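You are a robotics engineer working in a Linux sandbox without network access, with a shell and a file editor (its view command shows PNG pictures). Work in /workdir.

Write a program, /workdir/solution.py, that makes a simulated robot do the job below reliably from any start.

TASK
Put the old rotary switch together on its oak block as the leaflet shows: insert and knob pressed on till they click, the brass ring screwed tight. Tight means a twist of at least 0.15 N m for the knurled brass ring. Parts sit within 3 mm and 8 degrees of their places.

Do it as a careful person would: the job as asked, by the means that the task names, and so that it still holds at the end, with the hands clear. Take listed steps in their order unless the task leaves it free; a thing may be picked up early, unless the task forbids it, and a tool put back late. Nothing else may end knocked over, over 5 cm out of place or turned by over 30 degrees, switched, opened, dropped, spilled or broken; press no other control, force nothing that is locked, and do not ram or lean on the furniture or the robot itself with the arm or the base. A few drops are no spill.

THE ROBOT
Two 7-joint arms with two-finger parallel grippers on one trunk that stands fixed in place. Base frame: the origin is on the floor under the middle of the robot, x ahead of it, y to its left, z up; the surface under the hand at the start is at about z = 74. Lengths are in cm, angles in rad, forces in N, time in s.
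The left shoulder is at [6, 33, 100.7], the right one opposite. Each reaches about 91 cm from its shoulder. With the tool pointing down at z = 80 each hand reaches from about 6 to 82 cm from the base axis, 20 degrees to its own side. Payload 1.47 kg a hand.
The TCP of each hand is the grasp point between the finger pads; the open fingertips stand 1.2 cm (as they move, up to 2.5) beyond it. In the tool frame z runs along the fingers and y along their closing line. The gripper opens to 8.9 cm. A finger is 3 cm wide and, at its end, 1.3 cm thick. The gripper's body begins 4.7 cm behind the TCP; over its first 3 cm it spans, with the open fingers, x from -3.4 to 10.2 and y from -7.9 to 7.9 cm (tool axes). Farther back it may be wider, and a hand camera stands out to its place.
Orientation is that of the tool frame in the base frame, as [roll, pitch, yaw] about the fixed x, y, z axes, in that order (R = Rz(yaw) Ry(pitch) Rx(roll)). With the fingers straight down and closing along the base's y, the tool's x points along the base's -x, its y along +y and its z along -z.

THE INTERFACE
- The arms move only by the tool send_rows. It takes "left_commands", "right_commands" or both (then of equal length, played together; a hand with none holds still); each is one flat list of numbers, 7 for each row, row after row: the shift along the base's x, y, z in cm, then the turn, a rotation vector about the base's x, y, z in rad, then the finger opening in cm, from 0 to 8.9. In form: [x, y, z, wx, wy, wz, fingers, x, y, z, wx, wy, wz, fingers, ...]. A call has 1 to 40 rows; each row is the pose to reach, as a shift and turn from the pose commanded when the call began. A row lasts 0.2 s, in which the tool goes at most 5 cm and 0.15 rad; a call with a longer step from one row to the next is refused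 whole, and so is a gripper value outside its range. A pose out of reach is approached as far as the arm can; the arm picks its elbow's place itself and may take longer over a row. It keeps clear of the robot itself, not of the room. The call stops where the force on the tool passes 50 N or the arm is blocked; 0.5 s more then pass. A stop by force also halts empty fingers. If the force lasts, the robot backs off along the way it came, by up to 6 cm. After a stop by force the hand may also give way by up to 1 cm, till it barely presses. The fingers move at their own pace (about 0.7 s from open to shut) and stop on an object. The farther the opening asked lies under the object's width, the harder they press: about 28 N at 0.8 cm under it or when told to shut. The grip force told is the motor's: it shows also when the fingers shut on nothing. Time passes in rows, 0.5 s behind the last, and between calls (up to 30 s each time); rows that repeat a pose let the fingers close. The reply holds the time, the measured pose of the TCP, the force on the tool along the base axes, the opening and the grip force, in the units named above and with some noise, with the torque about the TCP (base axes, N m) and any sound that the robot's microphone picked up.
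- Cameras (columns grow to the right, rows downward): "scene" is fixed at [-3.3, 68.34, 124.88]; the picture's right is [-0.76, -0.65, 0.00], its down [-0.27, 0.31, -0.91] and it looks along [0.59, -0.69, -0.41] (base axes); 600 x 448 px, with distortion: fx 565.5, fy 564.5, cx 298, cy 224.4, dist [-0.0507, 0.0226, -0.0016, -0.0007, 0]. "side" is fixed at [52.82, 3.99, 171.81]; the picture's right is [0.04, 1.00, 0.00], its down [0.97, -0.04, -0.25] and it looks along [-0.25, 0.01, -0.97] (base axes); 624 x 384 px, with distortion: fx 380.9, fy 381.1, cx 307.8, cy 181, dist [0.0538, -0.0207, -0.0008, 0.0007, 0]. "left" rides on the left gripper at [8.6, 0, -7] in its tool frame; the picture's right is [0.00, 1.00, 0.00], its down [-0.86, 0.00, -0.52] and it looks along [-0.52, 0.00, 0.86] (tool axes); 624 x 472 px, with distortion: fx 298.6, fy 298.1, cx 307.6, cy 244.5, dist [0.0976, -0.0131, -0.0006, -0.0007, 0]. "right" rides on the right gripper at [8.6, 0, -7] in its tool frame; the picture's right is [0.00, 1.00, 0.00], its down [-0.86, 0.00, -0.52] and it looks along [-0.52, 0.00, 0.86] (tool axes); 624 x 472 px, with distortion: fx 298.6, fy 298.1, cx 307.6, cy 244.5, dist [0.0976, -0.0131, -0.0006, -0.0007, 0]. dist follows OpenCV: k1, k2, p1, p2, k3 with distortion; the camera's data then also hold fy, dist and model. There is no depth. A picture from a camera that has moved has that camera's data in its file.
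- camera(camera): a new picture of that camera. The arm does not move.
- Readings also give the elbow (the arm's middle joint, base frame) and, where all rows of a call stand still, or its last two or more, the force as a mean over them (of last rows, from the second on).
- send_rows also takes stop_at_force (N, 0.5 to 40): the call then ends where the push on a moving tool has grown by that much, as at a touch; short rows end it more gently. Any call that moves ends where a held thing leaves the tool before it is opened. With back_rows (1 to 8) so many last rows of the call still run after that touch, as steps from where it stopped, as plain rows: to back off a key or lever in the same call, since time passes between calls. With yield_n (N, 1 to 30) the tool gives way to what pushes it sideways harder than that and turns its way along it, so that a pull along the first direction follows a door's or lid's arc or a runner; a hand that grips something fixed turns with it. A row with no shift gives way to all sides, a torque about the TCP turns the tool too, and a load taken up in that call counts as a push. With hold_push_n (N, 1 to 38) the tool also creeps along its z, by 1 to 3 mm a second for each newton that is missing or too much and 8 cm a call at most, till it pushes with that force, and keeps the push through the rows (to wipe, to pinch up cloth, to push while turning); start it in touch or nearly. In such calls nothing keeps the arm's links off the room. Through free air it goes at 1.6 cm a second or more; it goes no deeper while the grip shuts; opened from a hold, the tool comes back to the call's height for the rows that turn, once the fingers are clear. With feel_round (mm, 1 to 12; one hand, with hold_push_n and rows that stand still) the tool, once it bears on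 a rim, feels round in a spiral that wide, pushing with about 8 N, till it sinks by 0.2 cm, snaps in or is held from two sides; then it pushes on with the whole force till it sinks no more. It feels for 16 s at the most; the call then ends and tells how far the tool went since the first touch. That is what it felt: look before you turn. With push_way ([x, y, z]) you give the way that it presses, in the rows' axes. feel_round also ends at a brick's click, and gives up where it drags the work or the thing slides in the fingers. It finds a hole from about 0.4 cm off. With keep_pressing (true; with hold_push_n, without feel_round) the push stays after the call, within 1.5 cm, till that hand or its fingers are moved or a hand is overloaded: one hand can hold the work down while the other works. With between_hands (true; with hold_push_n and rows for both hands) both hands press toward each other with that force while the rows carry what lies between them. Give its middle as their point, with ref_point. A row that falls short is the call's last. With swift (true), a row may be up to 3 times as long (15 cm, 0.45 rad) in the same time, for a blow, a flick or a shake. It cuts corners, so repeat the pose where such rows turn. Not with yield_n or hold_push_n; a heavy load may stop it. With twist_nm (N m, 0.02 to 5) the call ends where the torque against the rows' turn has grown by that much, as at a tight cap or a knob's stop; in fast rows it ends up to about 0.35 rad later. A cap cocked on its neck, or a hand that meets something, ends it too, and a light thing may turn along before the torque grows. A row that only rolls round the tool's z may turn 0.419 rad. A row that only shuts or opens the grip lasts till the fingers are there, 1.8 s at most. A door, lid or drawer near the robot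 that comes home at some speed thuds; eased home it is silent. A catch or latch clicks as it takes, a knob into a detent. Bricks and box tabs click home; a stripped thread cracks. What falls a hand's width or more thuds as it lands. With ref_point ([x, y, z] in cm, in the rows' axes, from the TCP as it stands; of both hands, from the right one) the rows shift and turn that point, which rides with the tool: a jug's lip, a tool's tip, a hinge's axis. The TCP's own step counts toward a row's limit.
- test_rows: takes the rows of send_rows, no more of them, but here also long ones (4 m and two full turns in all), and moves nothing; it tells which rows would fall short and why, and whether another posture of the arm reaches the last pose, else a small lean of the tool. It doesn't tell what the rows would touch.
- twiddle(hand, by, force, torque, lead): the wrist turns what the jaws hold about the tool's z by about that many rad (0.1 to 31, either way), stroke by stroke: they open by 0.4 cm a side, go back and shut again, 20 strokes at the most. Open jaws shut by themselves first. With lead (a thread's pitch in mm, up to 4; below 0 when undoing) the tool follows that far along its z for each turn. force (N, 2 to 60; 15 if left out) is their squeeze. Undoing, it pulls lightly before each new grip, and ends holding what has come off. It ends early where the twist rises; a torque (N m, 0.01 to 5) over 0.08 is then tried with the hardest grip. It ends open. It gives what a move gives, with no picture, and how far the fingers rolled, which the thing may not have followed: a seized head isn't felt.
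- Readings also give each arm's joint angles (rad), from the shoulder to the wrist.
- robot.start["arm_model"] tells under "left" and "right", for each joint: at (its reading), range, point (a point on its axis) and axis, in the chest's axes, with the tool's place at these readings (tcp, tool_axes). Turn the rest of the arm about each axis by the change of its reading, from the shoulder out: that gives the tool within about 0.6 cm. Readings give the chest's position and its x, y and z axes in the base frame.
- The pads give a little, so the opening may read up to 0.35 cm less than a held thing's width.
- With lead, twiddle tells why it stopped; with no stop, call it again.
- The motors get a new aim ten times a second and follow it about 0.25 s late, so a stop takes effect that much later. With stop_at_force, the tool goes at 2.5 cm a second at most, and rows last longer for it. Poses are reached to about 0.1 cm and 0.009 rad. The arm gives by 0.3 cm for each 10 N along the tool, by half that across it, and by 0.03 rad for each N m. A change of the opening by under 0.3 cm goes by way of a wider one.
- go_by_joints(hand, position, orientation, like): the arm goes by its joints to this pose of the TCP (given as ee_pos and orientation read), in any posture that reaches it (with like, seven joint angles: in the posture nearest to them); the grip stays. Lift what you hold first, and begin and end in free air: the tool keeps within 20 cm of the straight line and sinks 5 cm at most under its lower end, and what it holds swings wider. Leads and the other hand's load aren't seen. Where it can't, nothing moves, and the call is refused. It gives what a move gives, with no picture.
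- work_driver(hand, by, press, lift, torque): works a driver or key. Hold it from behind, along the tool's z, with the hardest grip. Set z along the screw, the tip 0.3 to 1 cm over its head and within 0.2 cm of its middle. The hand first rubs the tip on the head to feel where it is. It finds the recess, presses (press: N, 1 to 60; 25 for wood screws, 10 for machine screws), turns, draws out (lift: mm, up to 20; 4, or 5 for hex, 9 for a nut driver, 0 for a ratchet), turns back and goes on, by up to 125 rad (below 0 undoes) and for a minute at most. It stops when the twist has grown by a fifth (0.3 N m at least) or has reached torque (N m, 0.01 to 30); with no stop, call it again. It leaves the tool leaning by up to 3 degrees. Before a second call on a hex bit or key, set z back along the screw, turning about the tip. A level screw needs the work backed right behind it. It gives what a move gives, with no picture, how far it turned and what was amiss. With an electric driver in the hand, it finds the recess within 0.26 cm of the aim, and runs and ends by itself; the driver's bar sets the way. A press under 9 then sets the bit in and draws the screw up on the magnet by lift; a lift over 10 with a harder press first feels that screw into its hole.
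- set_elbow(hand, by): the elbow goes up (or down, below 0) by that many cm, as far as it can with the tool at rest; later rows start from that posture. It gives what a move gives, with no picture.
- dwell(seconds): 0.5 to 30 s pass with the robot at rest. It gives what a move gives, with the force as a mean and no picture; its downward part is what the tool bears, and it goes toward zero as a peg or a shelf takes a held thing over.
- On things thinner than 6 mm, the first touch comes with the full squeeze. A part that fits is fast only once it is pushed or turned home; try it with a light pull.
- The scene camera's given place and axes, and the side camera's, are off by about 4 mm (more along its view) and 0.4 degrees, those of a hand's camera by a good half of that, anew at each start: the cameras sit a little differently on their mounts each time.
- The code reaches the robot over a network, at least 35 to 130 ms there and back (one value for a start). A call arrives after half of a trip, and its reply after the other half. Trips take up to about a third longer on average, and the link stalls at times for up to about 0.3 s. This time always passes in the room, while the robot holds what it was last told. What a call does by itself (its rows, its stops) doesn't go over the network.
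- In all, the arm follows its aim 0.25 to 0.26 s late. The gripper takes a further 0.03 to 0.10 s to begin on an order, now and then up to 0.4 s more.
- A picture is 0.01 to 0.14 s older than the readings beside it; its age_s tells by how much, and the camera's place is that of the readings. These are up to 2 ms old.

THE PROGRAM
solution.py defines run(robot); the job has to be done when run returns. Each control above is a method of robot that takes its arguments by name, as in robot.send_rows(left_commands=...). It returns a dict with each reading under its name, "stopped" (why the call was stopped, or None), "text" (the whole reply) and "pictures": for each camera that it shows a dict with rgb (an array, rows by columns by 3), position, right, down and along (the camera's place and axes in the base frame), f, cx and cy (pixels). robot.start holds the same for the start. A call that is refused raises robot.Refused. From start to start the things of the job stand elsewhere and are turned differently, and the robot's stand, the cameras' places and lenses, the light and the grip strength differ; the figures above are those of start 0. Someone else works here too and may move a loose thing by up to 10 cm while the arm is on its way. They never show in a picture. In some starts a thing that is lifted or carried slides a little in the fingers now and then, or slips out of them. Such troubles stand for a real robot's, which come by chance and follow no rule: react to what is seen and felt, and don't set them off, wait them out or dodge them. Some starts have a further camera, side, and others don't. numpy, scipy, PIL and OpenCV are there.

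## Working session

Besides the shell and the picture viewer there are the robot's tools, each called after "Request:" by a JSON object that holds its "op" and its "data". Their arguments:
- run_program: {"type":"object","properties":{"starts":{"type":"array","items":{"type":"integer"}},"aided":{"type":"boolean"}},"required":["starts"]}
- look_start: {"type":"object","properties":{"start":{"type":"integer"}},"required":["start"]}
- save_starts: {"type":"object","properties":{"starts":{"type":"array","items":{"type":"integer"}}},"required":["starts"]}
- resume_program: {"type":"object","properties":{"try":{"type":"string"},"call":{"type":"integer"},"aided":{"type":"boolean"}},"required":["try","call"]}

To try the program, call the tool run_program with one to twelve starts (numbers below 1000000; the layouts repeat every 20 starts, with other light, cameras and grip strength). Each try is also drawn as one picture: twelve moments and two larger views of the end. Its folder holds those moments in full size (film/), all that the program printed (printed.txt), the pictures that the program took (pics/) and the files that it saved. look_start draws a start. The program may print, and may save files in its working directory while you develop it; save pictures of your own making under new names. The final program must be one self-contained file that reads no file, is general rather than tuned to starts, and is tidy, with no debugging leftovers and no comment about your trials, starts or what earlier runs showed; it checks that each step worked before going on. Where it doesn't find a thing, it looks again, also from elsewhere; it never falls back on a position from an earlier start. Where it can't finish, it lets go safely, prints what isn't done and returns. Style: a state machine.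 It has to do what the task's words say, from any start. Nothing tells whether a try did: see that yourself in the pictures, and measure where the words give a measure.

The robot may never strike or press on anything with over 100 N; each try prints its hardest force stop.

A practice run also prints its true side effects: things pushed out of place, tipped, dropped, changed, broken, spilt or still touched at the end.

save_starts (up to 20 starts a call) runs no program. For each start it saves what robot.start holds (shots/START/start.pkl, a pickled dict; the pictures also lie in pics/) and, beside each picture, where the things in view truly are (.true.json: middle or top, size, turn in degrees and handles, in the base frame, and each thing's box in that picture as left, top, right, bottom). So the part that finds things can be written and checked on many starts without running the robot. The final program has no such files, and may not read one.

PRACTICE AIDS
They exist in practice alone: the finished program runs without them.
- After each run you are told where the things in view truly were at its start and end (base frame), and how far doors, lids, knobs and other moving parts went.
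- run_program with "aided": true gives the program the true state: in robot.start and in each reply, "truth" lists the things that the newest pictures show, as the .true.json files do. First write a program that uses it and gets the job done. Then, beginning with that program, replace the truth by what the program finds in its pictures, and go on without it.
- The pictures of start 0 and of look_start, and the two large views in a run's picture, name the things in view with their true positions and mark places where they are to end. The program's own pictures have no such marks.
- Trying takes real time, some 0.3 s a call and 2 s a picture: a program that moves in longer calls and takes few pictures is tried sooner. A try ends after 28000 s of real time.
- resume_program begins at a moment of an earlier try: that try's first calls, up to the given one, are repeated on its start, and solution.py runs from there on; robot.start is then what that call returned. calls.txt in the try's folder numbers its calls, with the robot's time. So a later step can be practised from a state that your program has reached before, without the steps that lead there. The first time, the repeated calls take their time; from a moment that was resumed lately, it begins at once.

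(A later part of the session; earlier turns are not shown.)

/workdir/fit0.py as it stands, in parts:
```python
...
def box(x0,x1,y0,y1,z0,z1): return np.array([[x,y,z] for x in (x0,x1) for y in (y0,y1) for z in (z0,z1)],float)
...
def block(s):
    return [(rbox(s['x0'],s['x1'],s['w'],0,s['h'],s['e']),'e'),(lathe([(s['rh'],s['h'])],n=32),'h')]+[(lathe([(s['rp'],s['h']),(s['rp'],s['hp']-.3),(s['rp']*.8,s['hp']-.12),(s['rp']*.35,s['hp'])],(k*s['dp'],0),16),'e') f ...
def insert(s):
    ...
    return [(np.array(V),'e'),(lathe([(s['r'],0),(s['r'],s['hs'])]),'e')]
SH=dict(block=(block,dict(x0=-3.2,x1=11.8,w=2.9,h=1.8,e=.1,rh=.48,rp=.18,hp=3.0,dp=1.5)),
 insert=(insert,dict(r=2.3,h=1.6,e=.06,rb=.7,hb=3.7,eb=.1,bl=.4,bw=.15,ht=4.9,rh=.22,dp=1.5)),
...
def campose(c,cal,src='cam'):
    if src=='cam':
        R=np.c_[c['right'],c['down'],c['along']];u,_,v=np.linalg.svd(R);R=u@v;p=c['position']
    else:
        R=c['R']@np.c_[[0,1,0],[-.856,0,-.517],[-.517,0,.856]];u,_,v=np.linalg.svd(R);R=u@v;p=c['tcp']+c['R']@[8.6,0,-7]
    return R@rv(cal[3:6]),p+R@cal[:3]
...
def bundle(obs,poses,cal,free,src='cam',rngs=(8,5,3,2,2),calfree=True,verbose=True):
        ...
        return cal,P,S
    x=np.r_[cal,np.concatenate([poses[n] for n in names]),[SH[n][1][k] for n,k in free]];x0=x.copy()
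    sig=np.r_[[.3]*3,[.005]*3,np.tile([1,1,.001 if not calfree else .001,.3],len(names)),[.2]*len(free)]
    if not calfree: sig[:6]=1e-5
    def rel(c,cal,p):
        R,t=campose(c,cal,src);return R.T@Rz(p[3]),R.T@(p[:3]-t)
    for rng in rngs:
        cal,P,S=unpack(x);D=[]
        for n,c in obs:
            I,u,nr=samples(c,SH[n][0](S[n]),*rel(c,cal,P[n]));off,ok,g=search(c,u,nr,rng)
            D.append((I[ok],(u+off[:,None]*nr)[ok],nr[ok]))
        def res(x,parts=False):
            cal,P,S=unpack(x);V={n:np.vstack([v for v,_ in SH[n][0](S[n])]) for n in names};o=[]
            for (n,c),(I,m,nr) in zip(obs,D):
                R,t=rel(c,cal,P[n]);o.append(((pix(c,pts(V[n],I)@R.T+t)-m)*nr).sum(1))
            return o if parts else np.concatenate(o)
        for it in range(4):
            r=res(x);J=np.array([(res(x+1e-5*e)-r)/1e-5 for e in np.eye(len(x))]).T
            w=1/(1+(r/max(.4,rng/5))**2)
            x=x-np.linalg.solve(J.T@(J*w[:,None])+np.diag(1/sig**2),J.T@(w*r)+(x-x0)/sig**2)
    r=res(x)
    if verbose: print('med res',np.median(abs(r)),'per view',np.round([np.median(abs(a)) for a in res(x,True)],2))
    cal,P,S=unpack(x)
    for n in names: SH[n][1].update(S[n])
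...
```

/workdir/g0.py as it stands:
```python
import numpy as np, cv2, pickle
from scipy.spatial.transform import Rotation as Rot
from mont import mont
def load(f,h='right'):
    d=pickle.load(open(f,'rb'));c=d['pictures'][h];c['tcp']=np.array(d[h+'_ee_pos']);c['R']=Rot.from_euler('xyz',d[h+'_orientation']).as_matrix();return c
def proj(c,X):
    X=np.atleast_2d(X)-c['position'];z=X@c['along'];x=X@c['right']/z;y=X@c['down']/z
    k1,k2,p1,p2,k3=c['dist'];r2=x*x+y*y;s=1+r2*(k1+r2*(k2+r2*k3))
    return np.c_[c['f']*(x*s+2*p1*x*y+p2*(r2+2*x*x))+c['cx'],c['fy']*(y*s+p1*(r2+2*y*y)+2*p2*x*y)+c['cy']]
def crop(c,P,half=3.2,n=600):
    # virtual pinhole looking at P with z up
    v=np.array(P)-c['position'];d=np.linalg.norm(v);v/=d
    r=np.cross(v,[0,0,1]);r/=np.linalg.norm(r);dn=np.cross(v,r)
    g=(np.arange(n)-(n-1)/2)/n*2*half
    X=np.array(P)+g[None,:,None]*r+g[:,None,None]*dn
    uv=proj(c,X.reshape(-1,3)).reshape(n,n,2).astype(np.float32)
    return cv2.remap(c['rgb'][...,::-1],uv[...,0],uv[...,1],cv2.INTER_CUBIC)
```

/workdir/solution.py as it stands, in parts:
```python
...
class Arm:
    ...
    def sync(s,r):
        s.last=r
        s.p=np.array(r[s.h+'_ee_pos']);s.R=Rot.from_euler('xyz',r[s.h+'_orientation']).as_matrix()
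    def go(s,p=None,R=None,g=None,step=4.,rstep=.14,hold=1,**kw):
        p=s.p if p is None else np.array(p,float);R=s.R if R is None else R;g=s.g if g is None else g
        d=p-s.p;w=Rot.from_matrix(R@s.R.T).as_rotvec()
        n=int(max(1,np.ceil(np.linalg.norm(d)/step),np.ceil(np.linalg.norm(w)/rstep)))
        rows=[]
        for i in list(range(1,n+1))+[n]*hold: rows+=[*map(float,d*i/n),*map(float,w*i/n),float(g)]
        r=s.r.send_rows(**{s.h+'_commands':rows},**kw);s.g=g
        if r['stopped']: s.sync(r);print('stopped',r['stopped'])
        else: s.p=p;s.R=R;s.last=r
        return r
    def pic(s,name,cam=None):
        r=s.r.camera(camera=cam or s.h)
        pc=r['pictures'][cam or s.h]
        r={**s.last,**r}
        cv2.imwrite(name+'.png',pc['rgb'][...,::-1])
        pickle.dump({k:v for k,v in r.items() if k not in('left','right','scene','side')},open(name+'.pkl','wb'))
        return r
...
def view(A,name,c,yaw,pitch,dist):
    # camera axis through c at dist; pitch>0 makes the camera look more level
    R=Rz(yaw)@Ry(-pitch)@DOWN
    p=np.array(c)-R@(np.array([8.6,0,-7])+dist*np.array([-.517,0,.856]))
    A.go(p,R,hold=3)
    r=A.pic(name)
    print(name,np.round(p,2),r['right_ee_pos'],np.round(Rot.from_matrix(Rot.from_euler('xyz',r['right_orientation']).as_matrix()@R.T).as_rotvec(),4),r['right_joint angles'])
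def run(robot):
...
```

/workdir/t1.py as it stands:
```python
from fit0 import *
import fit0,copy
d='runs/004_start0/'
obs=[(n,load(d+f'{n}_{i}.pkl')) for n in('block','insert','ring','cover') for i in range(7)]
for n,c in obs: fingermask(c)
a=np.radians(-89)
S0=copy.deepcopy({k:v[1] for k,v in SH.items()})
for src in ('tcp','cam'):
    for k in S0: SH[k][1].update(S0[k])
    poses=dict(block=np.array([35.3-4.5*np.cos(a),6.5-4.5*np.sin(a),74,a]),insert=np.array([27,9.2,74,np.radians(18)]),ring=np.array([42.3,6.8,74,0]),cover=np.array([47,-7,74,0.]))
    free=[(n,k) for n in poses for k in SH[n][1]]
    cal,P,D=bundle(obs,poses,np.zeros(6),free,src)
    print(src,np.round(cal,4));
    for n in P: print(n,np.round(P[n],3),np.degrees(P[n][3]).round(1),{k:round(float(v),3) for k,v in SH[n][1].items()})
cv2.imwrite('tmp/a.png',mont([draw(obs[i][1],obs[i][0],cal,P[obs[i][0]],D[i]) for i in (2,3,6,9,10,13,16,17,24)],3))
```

View /workdir/tmp/a.png

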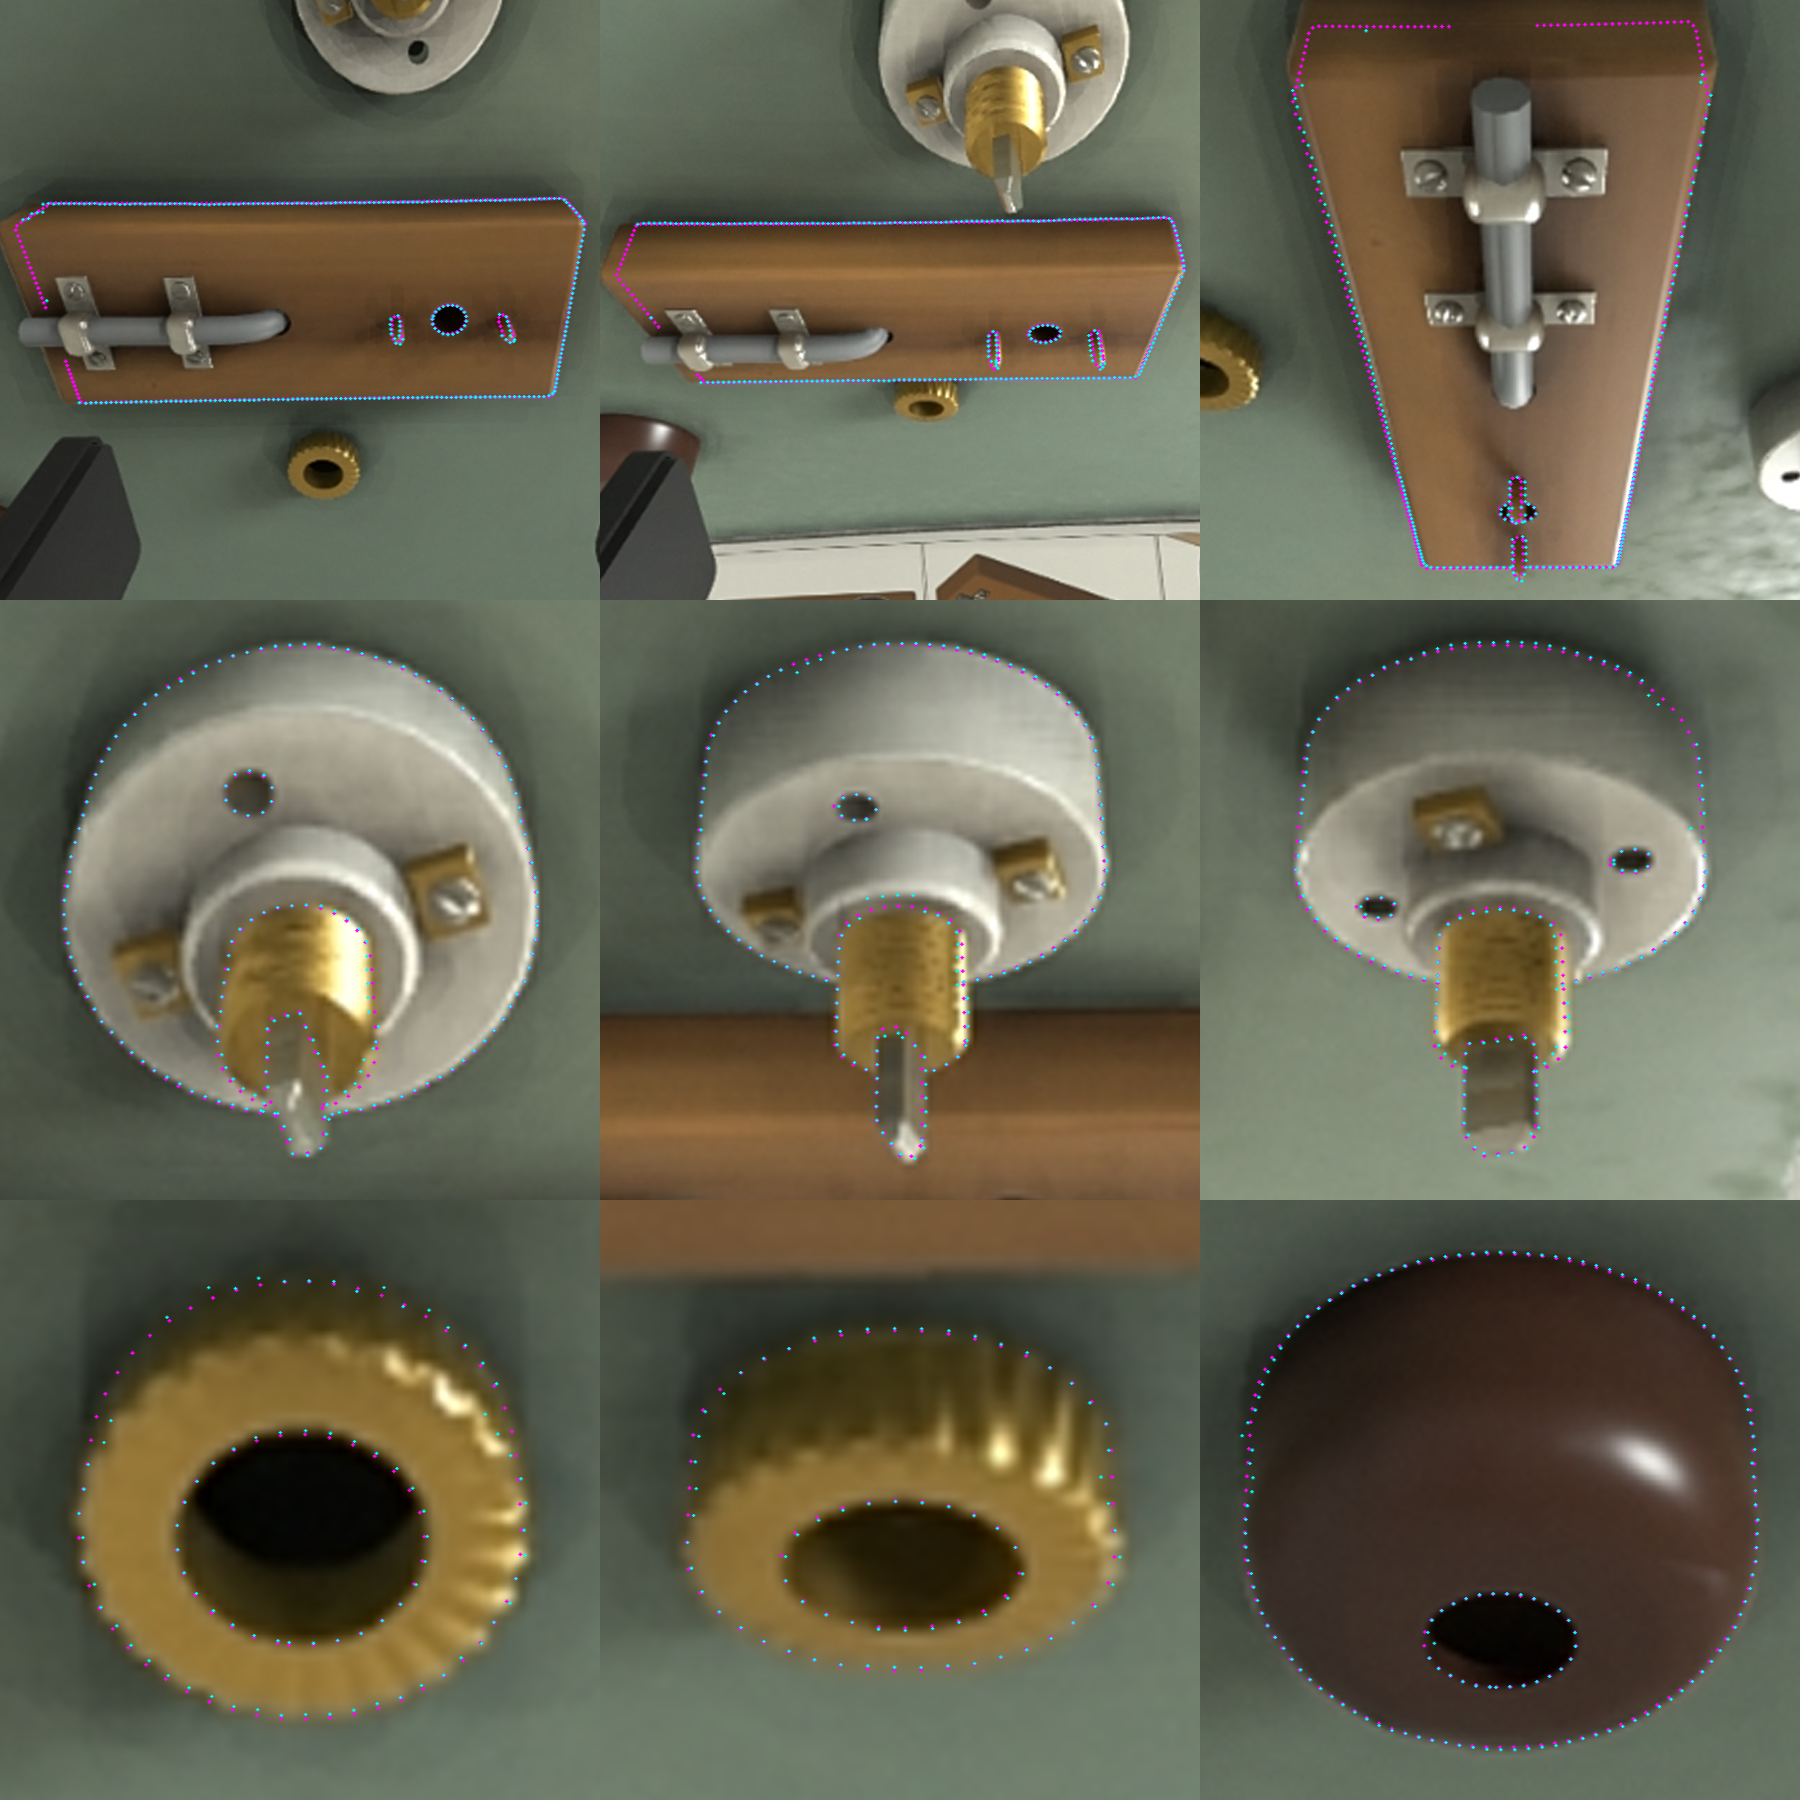

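```bash
cd /workdir; python3 - <<'E'
s=open('fit0.py').read()
s=s.replace("""    if src=='cam':
""","""    if src=='avg':
        (R1,p1),(R2,p2)=campose(c,cal,'cam'),campose(c,cal,'tcp');u,_,v=np.linalg.svd(R1+R2);return u@v,(p1+p2)/2
    if src=='cam':
""")
s=s.replace("x0=-3.2,x1=11.8,w=2.9,h=1.8,e=.1,rh=.48,rp=.18,hp=3.0","x0=-3.4,x1=12.,w=2.9,h=2.0,e=.12,rh=.49,rp=.18,hp=3.1").replace("box(3.9,12.7","box(3.9,12.")
open('fit0.py','w').write(s)
s=open('t1.py').read()
s=s.replace("('tcp','cam')","('tcp','cam','avg')").replace("4.5*","4.3*")
s=s.replace("cv2.imwrite","#cv2.imwrite")
s+="""    
    if 1:
        E=[]
        for n,c in obs:
            _,Q,_=bundle([(n,c)],{n:P[n]},cal,[],src,rngs=(3,2),calfree=False,verbose=False)
            E.append((Q[n]-P[n])[:2])
        print('single-view xy err rms',np.std(E,0),np.abs(E).max())
"""
open('t1.py','w').write(s)
E
time python3 t1.py
```

```text
med res 0.20512734275763037 per view [0.19 0.27 0.44 0.24 0.1  0.2  0.19 0.14 0.11 0.16 0.16 0.18 0.1  0.21
 0.17 0.22 0.17 0.11 0.18 0.33 0.12 0.28 0.27 0.47 0.13 0.24 0.51 0.34]
tcp [ 2.169e-01  7.500e-02  4.435e-01 -3.400e-03 -1.000e-04 -2.000e-04]
block [35.166 10.808 74.    -1.554] -89.0 {'x0': -3.414, 'x1': 11.846, 'w': 2.899, 'h': 2.01, 'e': 0.158, 'rh': 0.487, 'rp': 0.184, 'hp': 3.094, 'dp': 1.513}
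insert [26.994  9.206 74.     0.317] 18.1 {'r': 2.311, 'h': 1.576, 'e': 0.048, 'rb': 0.681, 'hb': 3.621, 'eb': -0.02, 'bl': 0.347, 'bw': 0.137, 'ht': 4.885, 'rh': 0.227, 'dp': 1.517}
ring [42.333  6.765 74.     0.093] 5.3 {'r': 1.297, 'h': 0.903, 'e': 0.064, 'rh': 0.728}
cover [ 4.6986e+01 -6.9940e+00  7.4000e+01 -4.2000e-02] -2.4 {'r0': 2.696, 'r': 2.628, 'h': 2.708, 'a': 1.14, 'b': 1.244, 'rh': 0.746}
single-view xy err rms [0.01191923 0.01388281] 0.03968560774565599
med res 0.2191430301655769 per view [0.26 0.3  0.17 0.26 0.14 0.17 0.46 0.14 0.21 0.18 0.2  0.14 0.12 0.36
 0.16 0.22 0.31 0.19 0.2  0.32 0.27 0.13 0.13 0.19 0.19 0.33 0.59 0.44]
cam [ 0.2739  0.0559  0.503  -0.0023 -0.0035  0.0025]
block [35.218 10.831 74.    -1.556] -89.2 {'x0': -3.38, 'x1': 11.807, 'w': 2.884, 'h': 1.916, 'e': 0.095, 'rh': 0.484, 'rp': 0.176, 'hp': 3.065, 'dp': 1.502}
insert [27.019  9.234 74.     0.312] 17.9 {'r': 2.297, 'h': 1.552, 'e': 0.036, 'rb': 0.673, 'hb': 3.604, 'eb': -0.023, 'bl': 0.346, 'bw': 0.133, 'ht': 4.848, 'rh': 0.226, 'dp': 1.508}
ring [ 4.237e+01  6.779e+00  7.400e+01 -2.100e-02] -1.2 {'r': 1.296, 'h': 0.845, 'e': 0.045, 'rh': 0.726}
cover [ 4.7022e+01 -6.9770e+00  7.4000e+01  1.5000e-02] 0.9 {'r0': 2.707, 'r': 2.63, 'h': 2.642, 'a': 1.084, 'b': 1.371, 'rh': 0.748}
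single-view xy err rms [0.01317194 0.01999835] 0.07923762421198521
med res 0.17970238986260825 per view [0.14 0.31 0.29 0.22 0.12 0.12 0.31 0.13 0.14 0.13 0.14 0.11 0.1  0.22
 0.13 0.22 0.13 0.13 0.11 0.26 0.13 0.2  0.12 0.18 0.15 0.19 0.39 0.42]
avg [ 0.2488  0.0701  0.4799 -0.0026 -0.0021  0.0019]
block [35.195 10.817 74.    -1.556] -89.1 {'x0': -3.395, 'x1': 11.82, 'w': 2.89, 'h': 1.968, 'e': 0.127, 'rh': 0.486, 'rp': 0.18, 'hp': 3.06, 'dp': 1.506}
insert [27.007  9.219 74.     0.314] 18.0 {'r': 2.303, 'h': 1.564, 'e': 0.043, 'rb': 0.677, 'hb': 3.61, 'eb': -0.022, 'bl': 0.347, 'bw': 0.134, 'ht': 4.871, 'rh': 0.226, 'dp': 1.512}
ring [ 4.2352e+01  6.7710e+00  7.4000e+01 -2.0000e-02] -1.2 {'r': 1.295, 'h': 0.873, 'e': 0.053, 'rh': 0.728}
cover [ 4.7003e+01 -6.9900e+00  7.4000e+01 -4.0000e-03] -0.2 {'r0': 2.701, 'r': 2.629, 'h': 2.674, 'a': 1.118, 'b': 1.313, 'rh': 0.748}
single-view xy err rms [0.00934912 0.01007963] 0.030617988384144645
real	1m7.484s
user	1m12.581s
sys	0m0.474s
```

```bash
cd /workdir; cat > core.py <<'E'
import cv2
import numpy as np
from scipy.ndimage import gaussian_filter1d
from scipy.spatial import ConvexHull
from scipy.spatial.transform import Rotation

TABLE = 74.0
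DOWN = np.diag([-1.0, 1.0, -1.0])
UP = np.array([0.0, 0.0, 1.0])
WRIST_RANGE = 2.65


def rot(vector):
    return Rotation.from_rotvec(vector).as_matrix()


def rotvec(matrix):
    return Rotation.from_matrix(matrix).as_rotvec()


def wrap(angle, period=2 * np.pi):
    return (angle + period / 2) % period - period / 2


class Pose:
    def __init__(self, p=(0, 0, 0), R=np.eye(3)):
        self.p, self.R = np.array(p, float), np.array(R, float)

    def __matmul__(self, other):
        return Pose(self.p + self.R @ other.p, self.R @ other.R)

    def __call__(self, points):
        return np.asarray(points) @ self.R.T + self.p

    def inverse(self):
        return Pose(-self.R.T @ self.p, self.R.T)

    def shifted(self, by):
        return Pose(self.p + by, self.R)

    @property
    def yaw(self):
        return float(np.arctan2(-self.R[0, 1], self.R[1, 1]))

    @property
    def tilt(self):
        return float(np.arccos(min(1.0, abs(self.R[2, 2]))))

    def __repr__(self):
        return f"<{np.round(self.p, 3)} yaw {np.degrees(self.yaw):.1f} z {np.round(np.degrees(self.R[:2, 2]), 1)}>"


def upright(p, yaw=0.0):
    return Pose(p, rot(UP * yaw))


def pointing_down(p, yaw, lean=0.0):
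    return Pose(p, rot(UP * yaw) @ rot([0, lean, 0]) @ DOWN)


def lathe(profile, x=0.0, facets=48):
    a = np.arange(facets) * 2 * np.pi / facets
    return np.vstack([np.c_[x + r * np.cos(a), r * np.sin(a), np.full(facets, z)] for r, z in profile])


def box(xs, ys, zs):
    return np.array([[x, y, z] for x in xs for y in ys for z in zs], float)


class Piece:
    def __init__(self, points, colour, traced=True, hole=False):
        self.points, self.colour, self.traced, self.hole = points, colour, traced, hole
        self.planes = None if hole else np.unique(ConvexHull(points).equations.round(6), axis=0)

    def hides(self, eye, points):
        a = self.planes[:, :3] @ eye + self.planes[:, 3] + 0.012
        b = (points - eye) @ self.planes[:, :3].T
        t = -a / np.where(abs(b) < 1e-9, 1e-9, b)
        return np.where(b < 0, t, 0).max(1) < np.minimum(np.where(b >= 0, t, 1).min(1), 0.995)


def hole(radius, z, x=0.0):
    return Piece(lathe([(radius, z)], x, 32), "hole", hole=True)


def block_shape():
    body = np.vstack([box((-3.4, 11.8), (-2.77, 2.77), (0.13, 1.87)), box((-3.27, 11.67), (-2.9, 2.9), (0.13, 1.87)),
                      box((-3.27, 11.67), (-2.77, 2.77), (0, 2.0))])
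    pin = [(0.19, 2.0), (0.19, 2.8), (0.15, 2.98), (0.06, 3.1)]
    return [Piece(body, "oak"), hole(0.49, 2.0), Piece(box((3.9, 12.0), (-0.5, 0.5), (2.0, 3.0)), "steel", False),
            *(Piece(lathe(pin, x, 12), "brass") for x in (-1.5, 1.5))]


def insert_shape():
    blade = np.vstack([box((-0.35, 0.35), (-0.14, 0.14), (3.62, 4.7)), box((-0.23, 0.23), (-0.04, 0.04), (4.89,))])
    return [Piece(lathe([(2.25, 0), (2.3, 0.05), (2.3, 1.53), (2.25, 1.58)]), "white"),
            Piece(lathe([(1.1, 1.58), (1.1, 2.3)]), "white", False),
            Piece(lathe([(0.69, 2.3), (0.69, 3.62)]), "brass"), Piece(blade, "steel"),
            hole(0.228, 1.58, -1.51), hole(0.228, 1.58, 1.51)]


def cover_shape():
    dome = [(1.5 + 1.13 * np.cos(t), 1.42 + 1.28 * np.sin(t)) for t in np.linspace(0, np.pi / 2, 7)]
    return [Piece(lathe([(2.7, 0)] + dome), "brown"), hole(0.748, 2.7)]


def ring_shape():
    return [Piece(lathe([(1.24, 0), (1.297, 0.06), (1.297, 0.84), (1.24, 0.9)]), "brass"), hole(0.728, 0.9)]


def knob_shape():
    side = [(1.2, 0.8), (2.0, 1.4), (2.0, 2.1), (1.6, 2.5)]
    wing = np.vstack([box((-x, x), (-0.5, 0.5), (z,)) for x, z in side])
    return [Piece(wing, "cream"), Piece(lathe([(1.1, 0), (1.1, 0.3)]), "cream")]


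SHAPES = {"block": block_shape(), "insert": insert_shape(), "cover": cover_shape(), "ring": ring_shape(),
          "knob": knob_shape()}


def fingertip(opening):
    return np.sqrt(5.5 ** 2 - (opening / 2 - 0.9) ** 2) - 3.0


def finger_shape(opening):
    pieces, tip, inner = [], fingertip(opening), opening / 2
    for s in (-1, 1):
        pad = box((-1.6, 1.6), (s * (inner - 0.08), s * (inner + 1.5)), (tip - 5.5, tip + 0.1))
        link = np.vstack([box((-2, 2), (s * inner, s * (inner + 3.4)), (tip - 6, tip - 4.4)),
                          box((-2, 2), (s * 1.0, s * 6.0), (-6,))])
        pieces += [Piece(pad, "black", False), Piece(link, "black", False)]
    return pieces


class View:
    def __init__(self, picture, hand, tool, opening):
        self.rgb, self.hand, self.tool, self.opening = picture["rgb"], hand, tool, opening
        self.f = np.array([picture["f"], picture.get("fy", picture["f"])])
        self.centre = np.array([picture["cx"], picture["cy"]])
        self.dist = np.array(picture.get("dist", np.zeros(5)), float)
        r, g, b = self.rgb.astype(np.float32).transpose(2, 0, 1)
        self.channels = np.dstack([(r + g + b) / 3, 2 * (r - g), g - b])
        self.fingers = finger_shape(opening)

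    @property
    def camera(self):
        return self.tool @ self.hand.mount

    def pixels(self, local):
        x, y = (local[:, :2] / np.maximum(local[:, 2:], 0.1)).T
        k1, k2, p1, p2, k3 = self.dist
        r2 = np.minimum(x * x + y * y, 3.0)
        s = 1 + r2 * (k1 + r2 * (k2 + r2 * k3))
        bent = np.c_[x * s + 2 * p1 * x * y + p2 * (r2 + 2 * x * x), y * s + p1 * (r2 + 2 * y * y) + 2 * p2 * x * y]
        return bent * self.f + self.centre

    def project(self, points):
        return self.pixels(self.camera.inverse()(np.atleast_2d(points)))

    def inside(self, uv, margin=4):
        size = np.array(self.rgb.shape[1::-1])
        return ((uv > margin) & (uv < size - 1 - margin)).all(1)

    def hidden(self, points, bodies, own=None):
        out = np.zeros(len(points), bool)
        for pieces, pose in [(self.fingers, self.tool)] + [(SHAPES[n], p) for n, p in bodies.items()]:
            back = pose.inverse()
            eye, local = back(self.camera.p), back(points)
            for piece in pieces:
                if not piece.hole and piece is not own:
                    out |= piece.hides(eye, local)
        return out

    def outline(self, name, bodies, step=2.5):
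        pose, found = bodies[name], []
        to_camera = self.camera.inverse() @ pose
        for piece in SHAPES[name]:
            if not piece.traced:
                continue
            local = to_camera(piece.points)
            flat = (local[:, :2] / np.maximum(local[:, 2:], 0.1) * self.f).astype(np.float32)
            a = cv2.convexHull(flat, returnPoints=False).ravel()
            b = np.roll(a, -1)
            length = np.linalg.norm(flat[b] - flat[a], axis=1)
            run = np.r_[0, np.cumsum(length)]
            at = np.arange(0.5, min(run[-1], 3000), step)
            k = np.searchsorted(run, at, "right") - 1
            along = piece.points[b[k]] - piece.points[a[k]]
            points = piece.points[a[k]] + along * ((at - run[k]) / length[k])[:, None]
            along /= np.linalg.norm(along, axis=1, keepdims=True)
            found.append(np.c_[points, along][~self.hidden(pose(points), bodies, piece)])
        points, along = np.hsplit(np.vstack(found), 2)
        uv = self.pixels(to_camera(points))
        t = self.pixels(to_camera(points + 0.01 * along)) - uv
        t /= np.linalg.norm(t, axis=1, keepdims=True) + 1e-9
        keep = self.inside(uv)
        return points[keep], uv[keep], np.c_[t[:, 1], -t[:, 0]][keep]

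    def edges(self, uv, normal, reach):
        s = np.arange(-reach - 2, reach + 2.01, 0.5)
        across = uv[:, None] + s[:, None] * normal[:, None]
        side = np.c_[-normal[:, 1], normal[:, 0]][:, None]
        profile = sum(cv2.remap(self.channels, (across + k * side).astype(np.float32), None, cv2.INTER_CUBIC,
                                borderMode=cv2.BORDER_REPLICATE) for k in (-1, 0, 1)) / 3
        slope = 2 * np.linalg.norm(gaussian_filter1d(profile, 1.2, axis=1, order=1), axis=2)
        peak = np.zeros(slope.shape, bool)
        peak[:, 4:-4] = (slope[:, 4:-4] >= slope[:, 3:-5]) & (slope[:, 4:-4] > slope[:, 5:-3])
        score = np.where(peak, slope * np.exp(-0.5 * (s / reach) ** 2), 0)
        i, row = np.clip(score.argmax(1), 1, len(s) - 2), np.arange(len(uv))
        a, b, c = slope[row, i - 1], slope[row, i], slope[row, i + 1]
        return s[i] + 0.25 * (a - c) / np.minimum(a - 2 * b + c, -1e-6), score.max(1) > 3


ON_TABLE = (1.0, 1.0, 1e-4, 1e-4, 1e-4, 0.5)


def fit(views, names, bodies, freedom=ON_TABLE, reaches=(8, 5, 3, 2), calibrate=False, axes=np.eye(3)):
    """Move the named bodies as one until their outlines lie on the pictures' edges."""
    bodies, hand = dict(bodies), views[0].hand
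    prior = 1 / np.r_[freedom, [0.4] * 3, [0.006] * 3][:12 if calibrate else 6] ** 2
    moved, quality = np.zeros(len(prior)), 0.0
    for reach in reaches:
        matches, count = [], 0
        for view in views:
            for name in names:
                points, uv, normal = view.outline(name, bodies)
                if len(points):
                    offset, seen = view.edges(uv, normal, reach)
                    matches.append((view, name, points[seen], (uv + offset[:, None] * normal)[seen], normal[seen]))
                    count += len(points)
        if count < 20:
            return bodies, 0.0
        for _ in range(4):
            pivot, rows, errors = bodies[names[0]].p, [], []
            for view, name, points, target, normal in matches:
                camera, world = view.camera, bodies[name](points)
                local = camera.inverse()(world)
                uv = view.pixels(local)
                g = np.stack([((view.pixels(local + e) - uv) * normal).sum(1) for e in np.eye(3) * 1e-4], 1) / 1e-4
                w = g @ camera.R.T
                rows.append(np.c_[w @ axes, np.cross(world - pivot, w) @ axes, -g, np.cross(g, local)])
                errors.append(((uv - target) * normal).sum(1))
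            J, error = np.vstack(rows)[:, :len(prior)], np.concatenate(errors)
            weight = 1 / (1 + (error / max(0.4, reach / 5)) ** 2)
            step = -np.linalg.solve(J.T @ (J * weight[:, None]) + np.diag(prior), J.T @ (weight * error) + prior * moved)
            moved += step
            turn = rot(axes @ step[3:6])
            motion = Pose(pivot + axes @ step[:3] - turn @ pivot, turn)
            bodies.update({name: motion @ bodies[name] for name in names})
            if calibrate:
                hand.mount = hand.mount @ Pose(step[6:9], rot(step[9:]))
            quality = float((abs(error) < 1.0).sum() / count)
    return bodies, quality


class Hand:
    def __init__(self, robot, name):
        self.robot, self.name, self.reading = robot, name, robot.start
        self.side = 1 if name == "left" else -1
        self.shoulder = np.array(robot.start["arm_model"][name]["point"][0][:2])
        self.asked = min(8.9, self.opening)
        picture = robot.start["pictures"][name]
        axes = Rotation.from_matrix(np.c_[picture["right"], picture["down"], picture["along"]]).as_matrix()
        self.mount = self.pose.inverse() @ Pose(picture["position"], axes)

    def read(self, what):
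        return np.array(self.reading[f"{self.name}_{what}"], float)

    @property
    def pose(self):
        return Pose(self.read("ee_pos"), Rotation.from_euler("xyz", self.read("orientation")).as_matrix())

    @property
    def opening(self):
        return float(self.read("opening"))

    def bearing(self, p):
        return float(np.arctan2(p[1] - self.shoulder[1], p[0] - self.shoulder[0]))

    def wrist(self, pose):
        return wrap(pose.yaw - self.bearing(pose.p) - np.pi)

    @property
    def wrist_now(self):
        joint = self.side * self.read("joint angles")[6]
        return joint + wrap(self.wrist(self.pose) - joint)

    def send(self, rows, **options):
        flat = [float(v) for row in rows for v in row]
        self.reading = self.robot.send_rows(**{self.name + "_commands": flat}, **options)
        self.asked = flat[-1]
        return self.reading

    def move(self, goal, opening=None, step=3.5, **options):
        start, opening = self.pose, self.asked if opening is None else opening
        w0, w1 = self.wrist_now, self.wrist(goal)
        lean0, lean1 = (rotvec(rot(-UP * q.yaw) @ q.R @ DOWN) for q in (start, goal))

        def between(t):
            p = start.p + t * (goal.p - start.p)
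            yaw = self.bearing(p) + np.pi + w0 + t * (w1 - w0)
            return Pose(p, rot(UP * yaw) @ rot(lean0 + t * (lean1 - lean0)) @ DOWN)

        fine = [between(t) for t in np.linspace(0, 1, 21)]
        turn = max(np.linalg.norm(rotvec(b.R @ a.R.T)) for a, b in zip(fine, fine[1:])) * 20
        n = int(max(np.linalg.norm(goal.p - start.p) / step, turn / 0.135)) + 1
        path = [between(t) for t in np.linspace(0, 1, n + 1)[1:]] + [goal]
        base = start
        for i in range(0, len(path), 22):
            part = path[i:i + 22]
            if self.send([[*(q.p - base.p), *rotvec(q.R @ base.R.T), opening] for q in part], **options)["stopped"]:
                break
            base = part[-1]
        return self.reading

    def settle(self, goal, within=0.02, tries=4):
        for _ in range(tries):
            shift, turn = goal.p - self.pose.p, rotvec(goal.R @ self.pose.R.T)
            if np.linalg.norm(shift[:2]) < within and abs(shift[2]) < 3 * within and np.linalg.norm(turn) < within / 4:
                break
            self.send([[*shift, *turn, self.asked]] * 2)

    def grip(self, opening):
        return self.send([[0] * 6 + [opening]] * 2)

    def look(self):
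        picture = self.robot.camera(camera=self.name)["pictures"][self.name]
        return View(picture, self, self.pose, self.opening)
E
cat > dbg.py <<'E'

import pickle
NAMES={'oak switch block':'block','porcelain switch insert':'insert','round switch cover':'cover','knurled brass ring':'ring','cream wing knob':'knob'}
def true_poses(r):
    o={}
    for t in r['truth']:
        if t['name'] in NAMES:
            n=NAMES[t['name']];a=np.radians(t['yaw']);c=np.array(t['centre'],float);c[2]=t['foot_top_z'][0]
            if n=='block': c[:2]-=4.3*np.array([np.cos(a),np.sin(a)])
            o[n]=upright(c,a)
    return o
def show(tag,H):
    r=H.reading
    extra=[l for l in r['text'].split('\n') if not l.startswith(('left_','right_','chest','time','left joints','right joints'))]
    print(f"{tag} t={r['time']}",H.pose,'F',H.read('contact_force'),'T',H.read('wrist_torque'),'open',H.opening,'gf',H.read('grip_force'),'|',r['stopped'] or '',extra)
def snap(H,tag):
    v=H.look()
    pickle.dump(dict(rgb=v.rgb,f=v.f[0],fy=v.f[1],cx=v.centre[0],cy=v.centre[1],dist=v.dist,tool=(v.tool.p,v.tool.R),mount=(H.mount.p,H.mount.R),opening=v.opening,hand=H.name,truth=H.reading.get('truth')),open(tag+'.pkl','wb'))
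    cv2.imwrite(tag+'.png',v.rgb[...,::-1])
    return v
def pick_yaw(H,p,yaws,near=0.0):
    ok=[y for y in yaws if abs(H.wrist(pointing_down(p,y)))<WRIST_RANGE]
    return min(ok,key=lambda y:abs(wrap(y-near)))
def aim(H,c,yaw,lean,dist):
    q=pointing_down([0,0,0],yaw,lean)
    return Pose(np.array(c)-q(H.mount([0,0,dist])),q.R)
def calibrate(H,B):
    c=B['block']([1.5,0,2]);V=[]
    s=np.sign(H.wrist_now)
    for i,(w,lean,d) in enumerate([(2.5,0,19),(1.5,.35,22),(0.2,0,18),(1.2,-.25,18)]):
        H.move(aim(H,c,H.bearing(c)+np.pi+s*w,lean,d));V.append(snap(H,f'cal{i}'))
    m0=H.mount
    B,q=fit(V,['block'],B,freedom=(1,1,.003,1e-4,1e-4,.5),reaches=(14,10,6,4,3,2),calibrate=True)
    d=m0.inverse()@H.mount
    print('cal',q,np.round(d.p,3),np.round(rotvec(d.R),4),B['block'])
    return B
E
cat > exp1.py <<'E'

GRIP={'insert':(4.6,.35),'cover':(5.4,.35),'ring':(2.6,.2),'knob':(1.0,1.0)}
SEAT={'insert':2.0,'cover':2.0,'ring':4.7,'knob':5.6}
def fetch(H,B,n,off=0):
    w,tipz=GRIP[n]
    yaws=[B[n].yaw+off,B[n].yaw+off+np.pi] if n in('insert','knob') else list(np.arange(0,6.28,.2))
    y=pick_yaw(H,B[n].p,yaws)
    H.move(pointing_down([*H.pose.p[:2],88],H.pose.yaw));
    H.move(pointing_down([*B[n].p[:2],88],y),w+2.4)
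    H.move(pointing_down([*B[n].p[:2],83],y))
    v=snap(H,n+'_pre');B,q=fit([v],[n],B);print(n,'fit',q,B[n])
    if n in('insert','knob'): y=y+wrap(B[n].yaw+off-y,np.pi)
    g=pointing_down([*B[n].p[:2],TABLE+tipz+fingertip(w)],y)
    H.move(g.shifted([0,0,.6]));H.settle(g);show('at grasp',H);print('goal',g)
    H.grip(max(0,w-1.5));show('gripped',H)
    v=snap(H,n+'_grip');B,q=fit([v],[n],B);print(n,'fit',q,B[n])
    held=H.pose.inverse()@B[n];print('held',held)
    H.move(H.pose.shifted([0,0,9]));show('lifted',H)
    return B,held
def hover(H,B,n,held,on,clear):
    by=B['block'].yaw
    yaws=[by+np.pi/2,by-np.pi/2] if n=='insert' else [by,by+np.pi]
    y=pick_yaw(H,B['block'].p,yaws)
    g=pointing_down([*B['block'].p[:2],H.pose.p[2]],y)
    H.move(g)
    g.p[2]=TABLE+clear+held.p[2];H.move(g);H.settle(g)
    v=snap(H,n+'_hover');B[n]=H.pose@held
    B,q=fit([v],on,B);print('target',q,B['block'])
    B,q=fit([v],[n],B,freedom=(1,.05,1,.01,.3,.3),axes=H.pose.R);h2=H.pose.inverse()@B[n];print('held 6dof',q,h2)
    B[n]=H.pose@held
    B,q=fit([v],[n],B);held=H.pose.inverse()@B[n];print('held 3dof',q,held)
    dy=wrap(B['block'].yaw-B[n].yaw,np.pi) if n in('insert','knob') else 0
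    g=pointing_down([0,0,0],H.pose.yaw+dy);g.p=B['block']([0,0,SEAT[n]])-g(held.p)
    return B,g
def run(robot):
    L=Hand(robot,'left');H=Hand(robot,'right')
    B=true_poses(robot.start)
    L.move(pointing_down([32,33,104],-.7));print(L.read('joint angles'),L.read('elbow'))
    B=calibrate(H,B)
    on=['block']
    for n,clear,pre in [('insert',6,1.4),('cover',8,3.2),('ring',8,1.3),('knob',8.5,1.6)]:
        B,held=fetch(H,B,n,np.pi/2 if n=='insert' else 0)
        B,g=hover(H,B,n,held,on,clear)
        H.move(g.shifted([0,0,pre]));H.settle(g.shifted([0,0,pre]));show('pre',H);print('goal',g)
        for k in range(int(pre/.2)+5):
            H.send([[0,0,-.1,0,0,0,H.asked]]+[[0,0,-.2,0,0,0,H.asked]]*3);show(f' d={H.pose.p[2]-g.p[2]:.2f}',H)
            if H.read('contact_force')[2]>(25 if n in('insert','knob') else 6):break
        snap(H,n+'_down')
        if n=='ring':
            H.send([[0,0,.15,0,0,0,H.asked]]*2)
            for k in range(3):
                H.reading=robot.twiddle(hand=H.name,by=25,force=15,torque=.2,lead=1.5);show('tw',H);snap(H,f'tw{k}')
                print(true_poses(H.reading))
                H.asked=H.opening
                if 'twist' in H.reading['text']:break
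        H.grip(GRIP[n][0]+1.5);show('open',H)
        H.move(H.pose.shifted([0,0,6]));v=snap(H,n+'_done');print(true_poses(H.reading))
        B[n]=B['block']@upright([0,0,SEAT[n]]);on.append(n)
E
cat core.py dbg.py exp1.py > solution.py
```

```text
(no output)
```

Request:
{"op": "run_program", "data": {"starts": [0], "aided": true}}

```text
start 0: the program ran to its end; ended at 351 s after 176 calls; force stops 0; side effects: none; picture: runs/005_start0/film.png
truly, at the start (base frame, cm): oak switch block middle [35.3, 6.5, 75.5], turned -89.0 degrees; round switch cover middle [47.0, -7.0, 75.3], turned -103.0 degrees; porcelain switch insert middle [27.0, 9.2, 76.4], turned 18.0 degrees; knurled brass ring middle [42.3, 6.8, 74.4], turned -22.0 degrees; cream wing knob middle [46.7, -18.6, 75.2], turned 126.0 degrees; switch leaflet middle [70.2, 11.7, 87.3], turned -81.0 degrees
truly, at the end (base frame, cm): oak switch block middle [34.0, 6.2, 75.5], turned -106.0 degrees; round switch cover middle [35.2, 10.3, 77.4], turned 151.0 degrees; porcelain switch insert middle [35.2, 10.3, 78.5], turned 73.0 degrees; knurled brass ring middle [35.2, 10.3, 79.2], turned 24.0 degrees; cream wing knob middle [34.6, 17.5, 75.2], turned 64.0 degrees; switch leaflet middle [70.2, 11.7, 87.3], turned -81.0 degrees; two-hole fuse cover middle [35.0, 56.0, 75.8], turned -8.0 degrees; porcelain fuse cap middle [49.0, 59.0, 75.6], turned 90.0 degrees
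3.9 z [ 0.1 -0. ]> F [-0.7  0.7  0.4] T [-0.01  0.    0.01] open 1.01 gf 27.7 |  []
knob fit 0.7017543859649122 <[ 46.664 -18.574  74.   ] yaw 124.6 z [-0.  0.]>
held <[ 0.099 -0.02   3.36 ] yaw -178.5 z [-0.1  0.1]>
lifted t=317.8 <[ 46.97 -18.74  86.52] yaw -53.9 z [ 0.1 -0. ]> F [0.2 0.2 0.2] T [-0.03 -0.04 -0.01] open 1.01 gf 28.0 |  []
target 0.3009118541033435 <[35.18  10.874 74.001] yaw -90.3 z [0. 0.]>
held 6dof 0.851063829787234 <[-9.30e-02  1.00e-03  3.73e+00] yaw -179.9 z [3.2 0.2]>
held 3dof 0.5135135135135135 <[0.312 0.042 3.36 ] yaw 178.3 z [-0.1  0.1]>
pre t=331.8 <[35.15 10.52 84.58] yaw -92.2 z [ 0.4 -0.2]> F [-0.7 -0.2 -0.1] T [-0.02 -0.01 -0.02] open 1.01 gf 27.9 |  []
goal <[35.127 10.564 82.961] yaw -92.0 z [0. 0.]>
 d=1.57 t=333.2 <[35.15 10.55 84.53] yaw -92.2 z [ 0.4 -0.1]> F [-0.6  1.1  1.5] T [ 0.02 -0.02  0.  ] open 1.01 gf 27.8 |  []
 d=1.56 t=334.6 <[35.13 10.53 84.52] yaw -92.2 z [ 0.5 -0. ]> F [ 0.6 -0.6  4.7] T [-0.01  0.01  0.02] open 1.01 gf 27.9 |  []
 d=1.55 t=336.1 <[35.16 10.54 84.51] yaw -92.2 z [0.5 0.1]> F [-0.9 -0.4  7.5] T [-0.05  0.04  0.01] open 1.01 gf 27.8 |  []
 d=1.53 t=337.5 <[35.19 10.64 84.49] yaw -92.2 z [ 0.5 -0. ]> F [-1.5 -2.8 13.4] T [-0.18  0.08 -0.03] open 1.01 gf 28.2 |  []
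 d=1.52 t=339.0 <[35.23 10.77 84.48] yaw -92.2 z [ 0.5 -0. ]> F [-2.7 -2.3 15.2] T [-0.17  0.11 -0.02] open 1.01 gf 27.5 |  []
 d=1.53 t=340.4 <[35.25 10.84 84.49] yaw -92.2 z [0.5 0.2]> F [-3.8 -3.3 17.8] T [-0.15  0.13  0.01] open 1.01 gf 28.0 |  []
 d=1.52 t=341.8 <[35.26 10.93 84.48] yaw -92.2 z [0.6 0.3]> F [-3.4 -2.8 20.3] T [-0.22  0.14 -0.04] open 1.01 gf 27.5 |  []
 d=1.47 t=343.3 <[35.26 10.97 84.43] yaw -92.2 z [0.7 0.4]> F [-1.9 -1.9 21. ] T [-0.24  0.12 -0.04] open 1.01 gf 28.0 |  []
 d=1.41 t=344.7 <[35.26 11.07 84.37] yaw -92.2 z [0.8 0.5]> F [-2.4 -0.5 22.2] T [-0.2   0.09 -0.02] open 1.01 gf 27.7 |  []
 d=1.33 t=346.1 <[35.26 11.14 84.29] yaw -92.2 z [0.8 0.6]> F [-2.5 -0.7 24.5] T [-0.23  0.08 -0.02] open 1.01 gf 28.4 |  []
 d=1.22 t=347.6 <[35.33 11.26 84.18] yaw -92.1 z [0.9 0.8]> F [-2.6  1.9 26.3] T [-0.15  0.08 -0.02] open 1.01 gf 28.2 |  []
open t=349.8 <[35.33 11.2  84.22] yaw -92.1 z [0.9 0.8]> F [ 0.6  0.2 -0.1] T [ 0.01 -0.01  0.03] open 2.48 gf 0.1 |  []
{'block': <[35.185 10.333 74.   ] yaw -106.0 z [0. 0.]>, 'cover': <[35.2 10.3 76. ] yaw 151.0 z [0. 0.]>, 'insert': <[35.2 10.3 76. ] yaw 73.0 z [0. 0.]>, 'ring': <[35.2 10.3 78.8] yaw 24.0 z [0. 0.]>, 'knob': <[34.6 17.5 74. ] yaw 64.0 z [0. 0.]>}
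```

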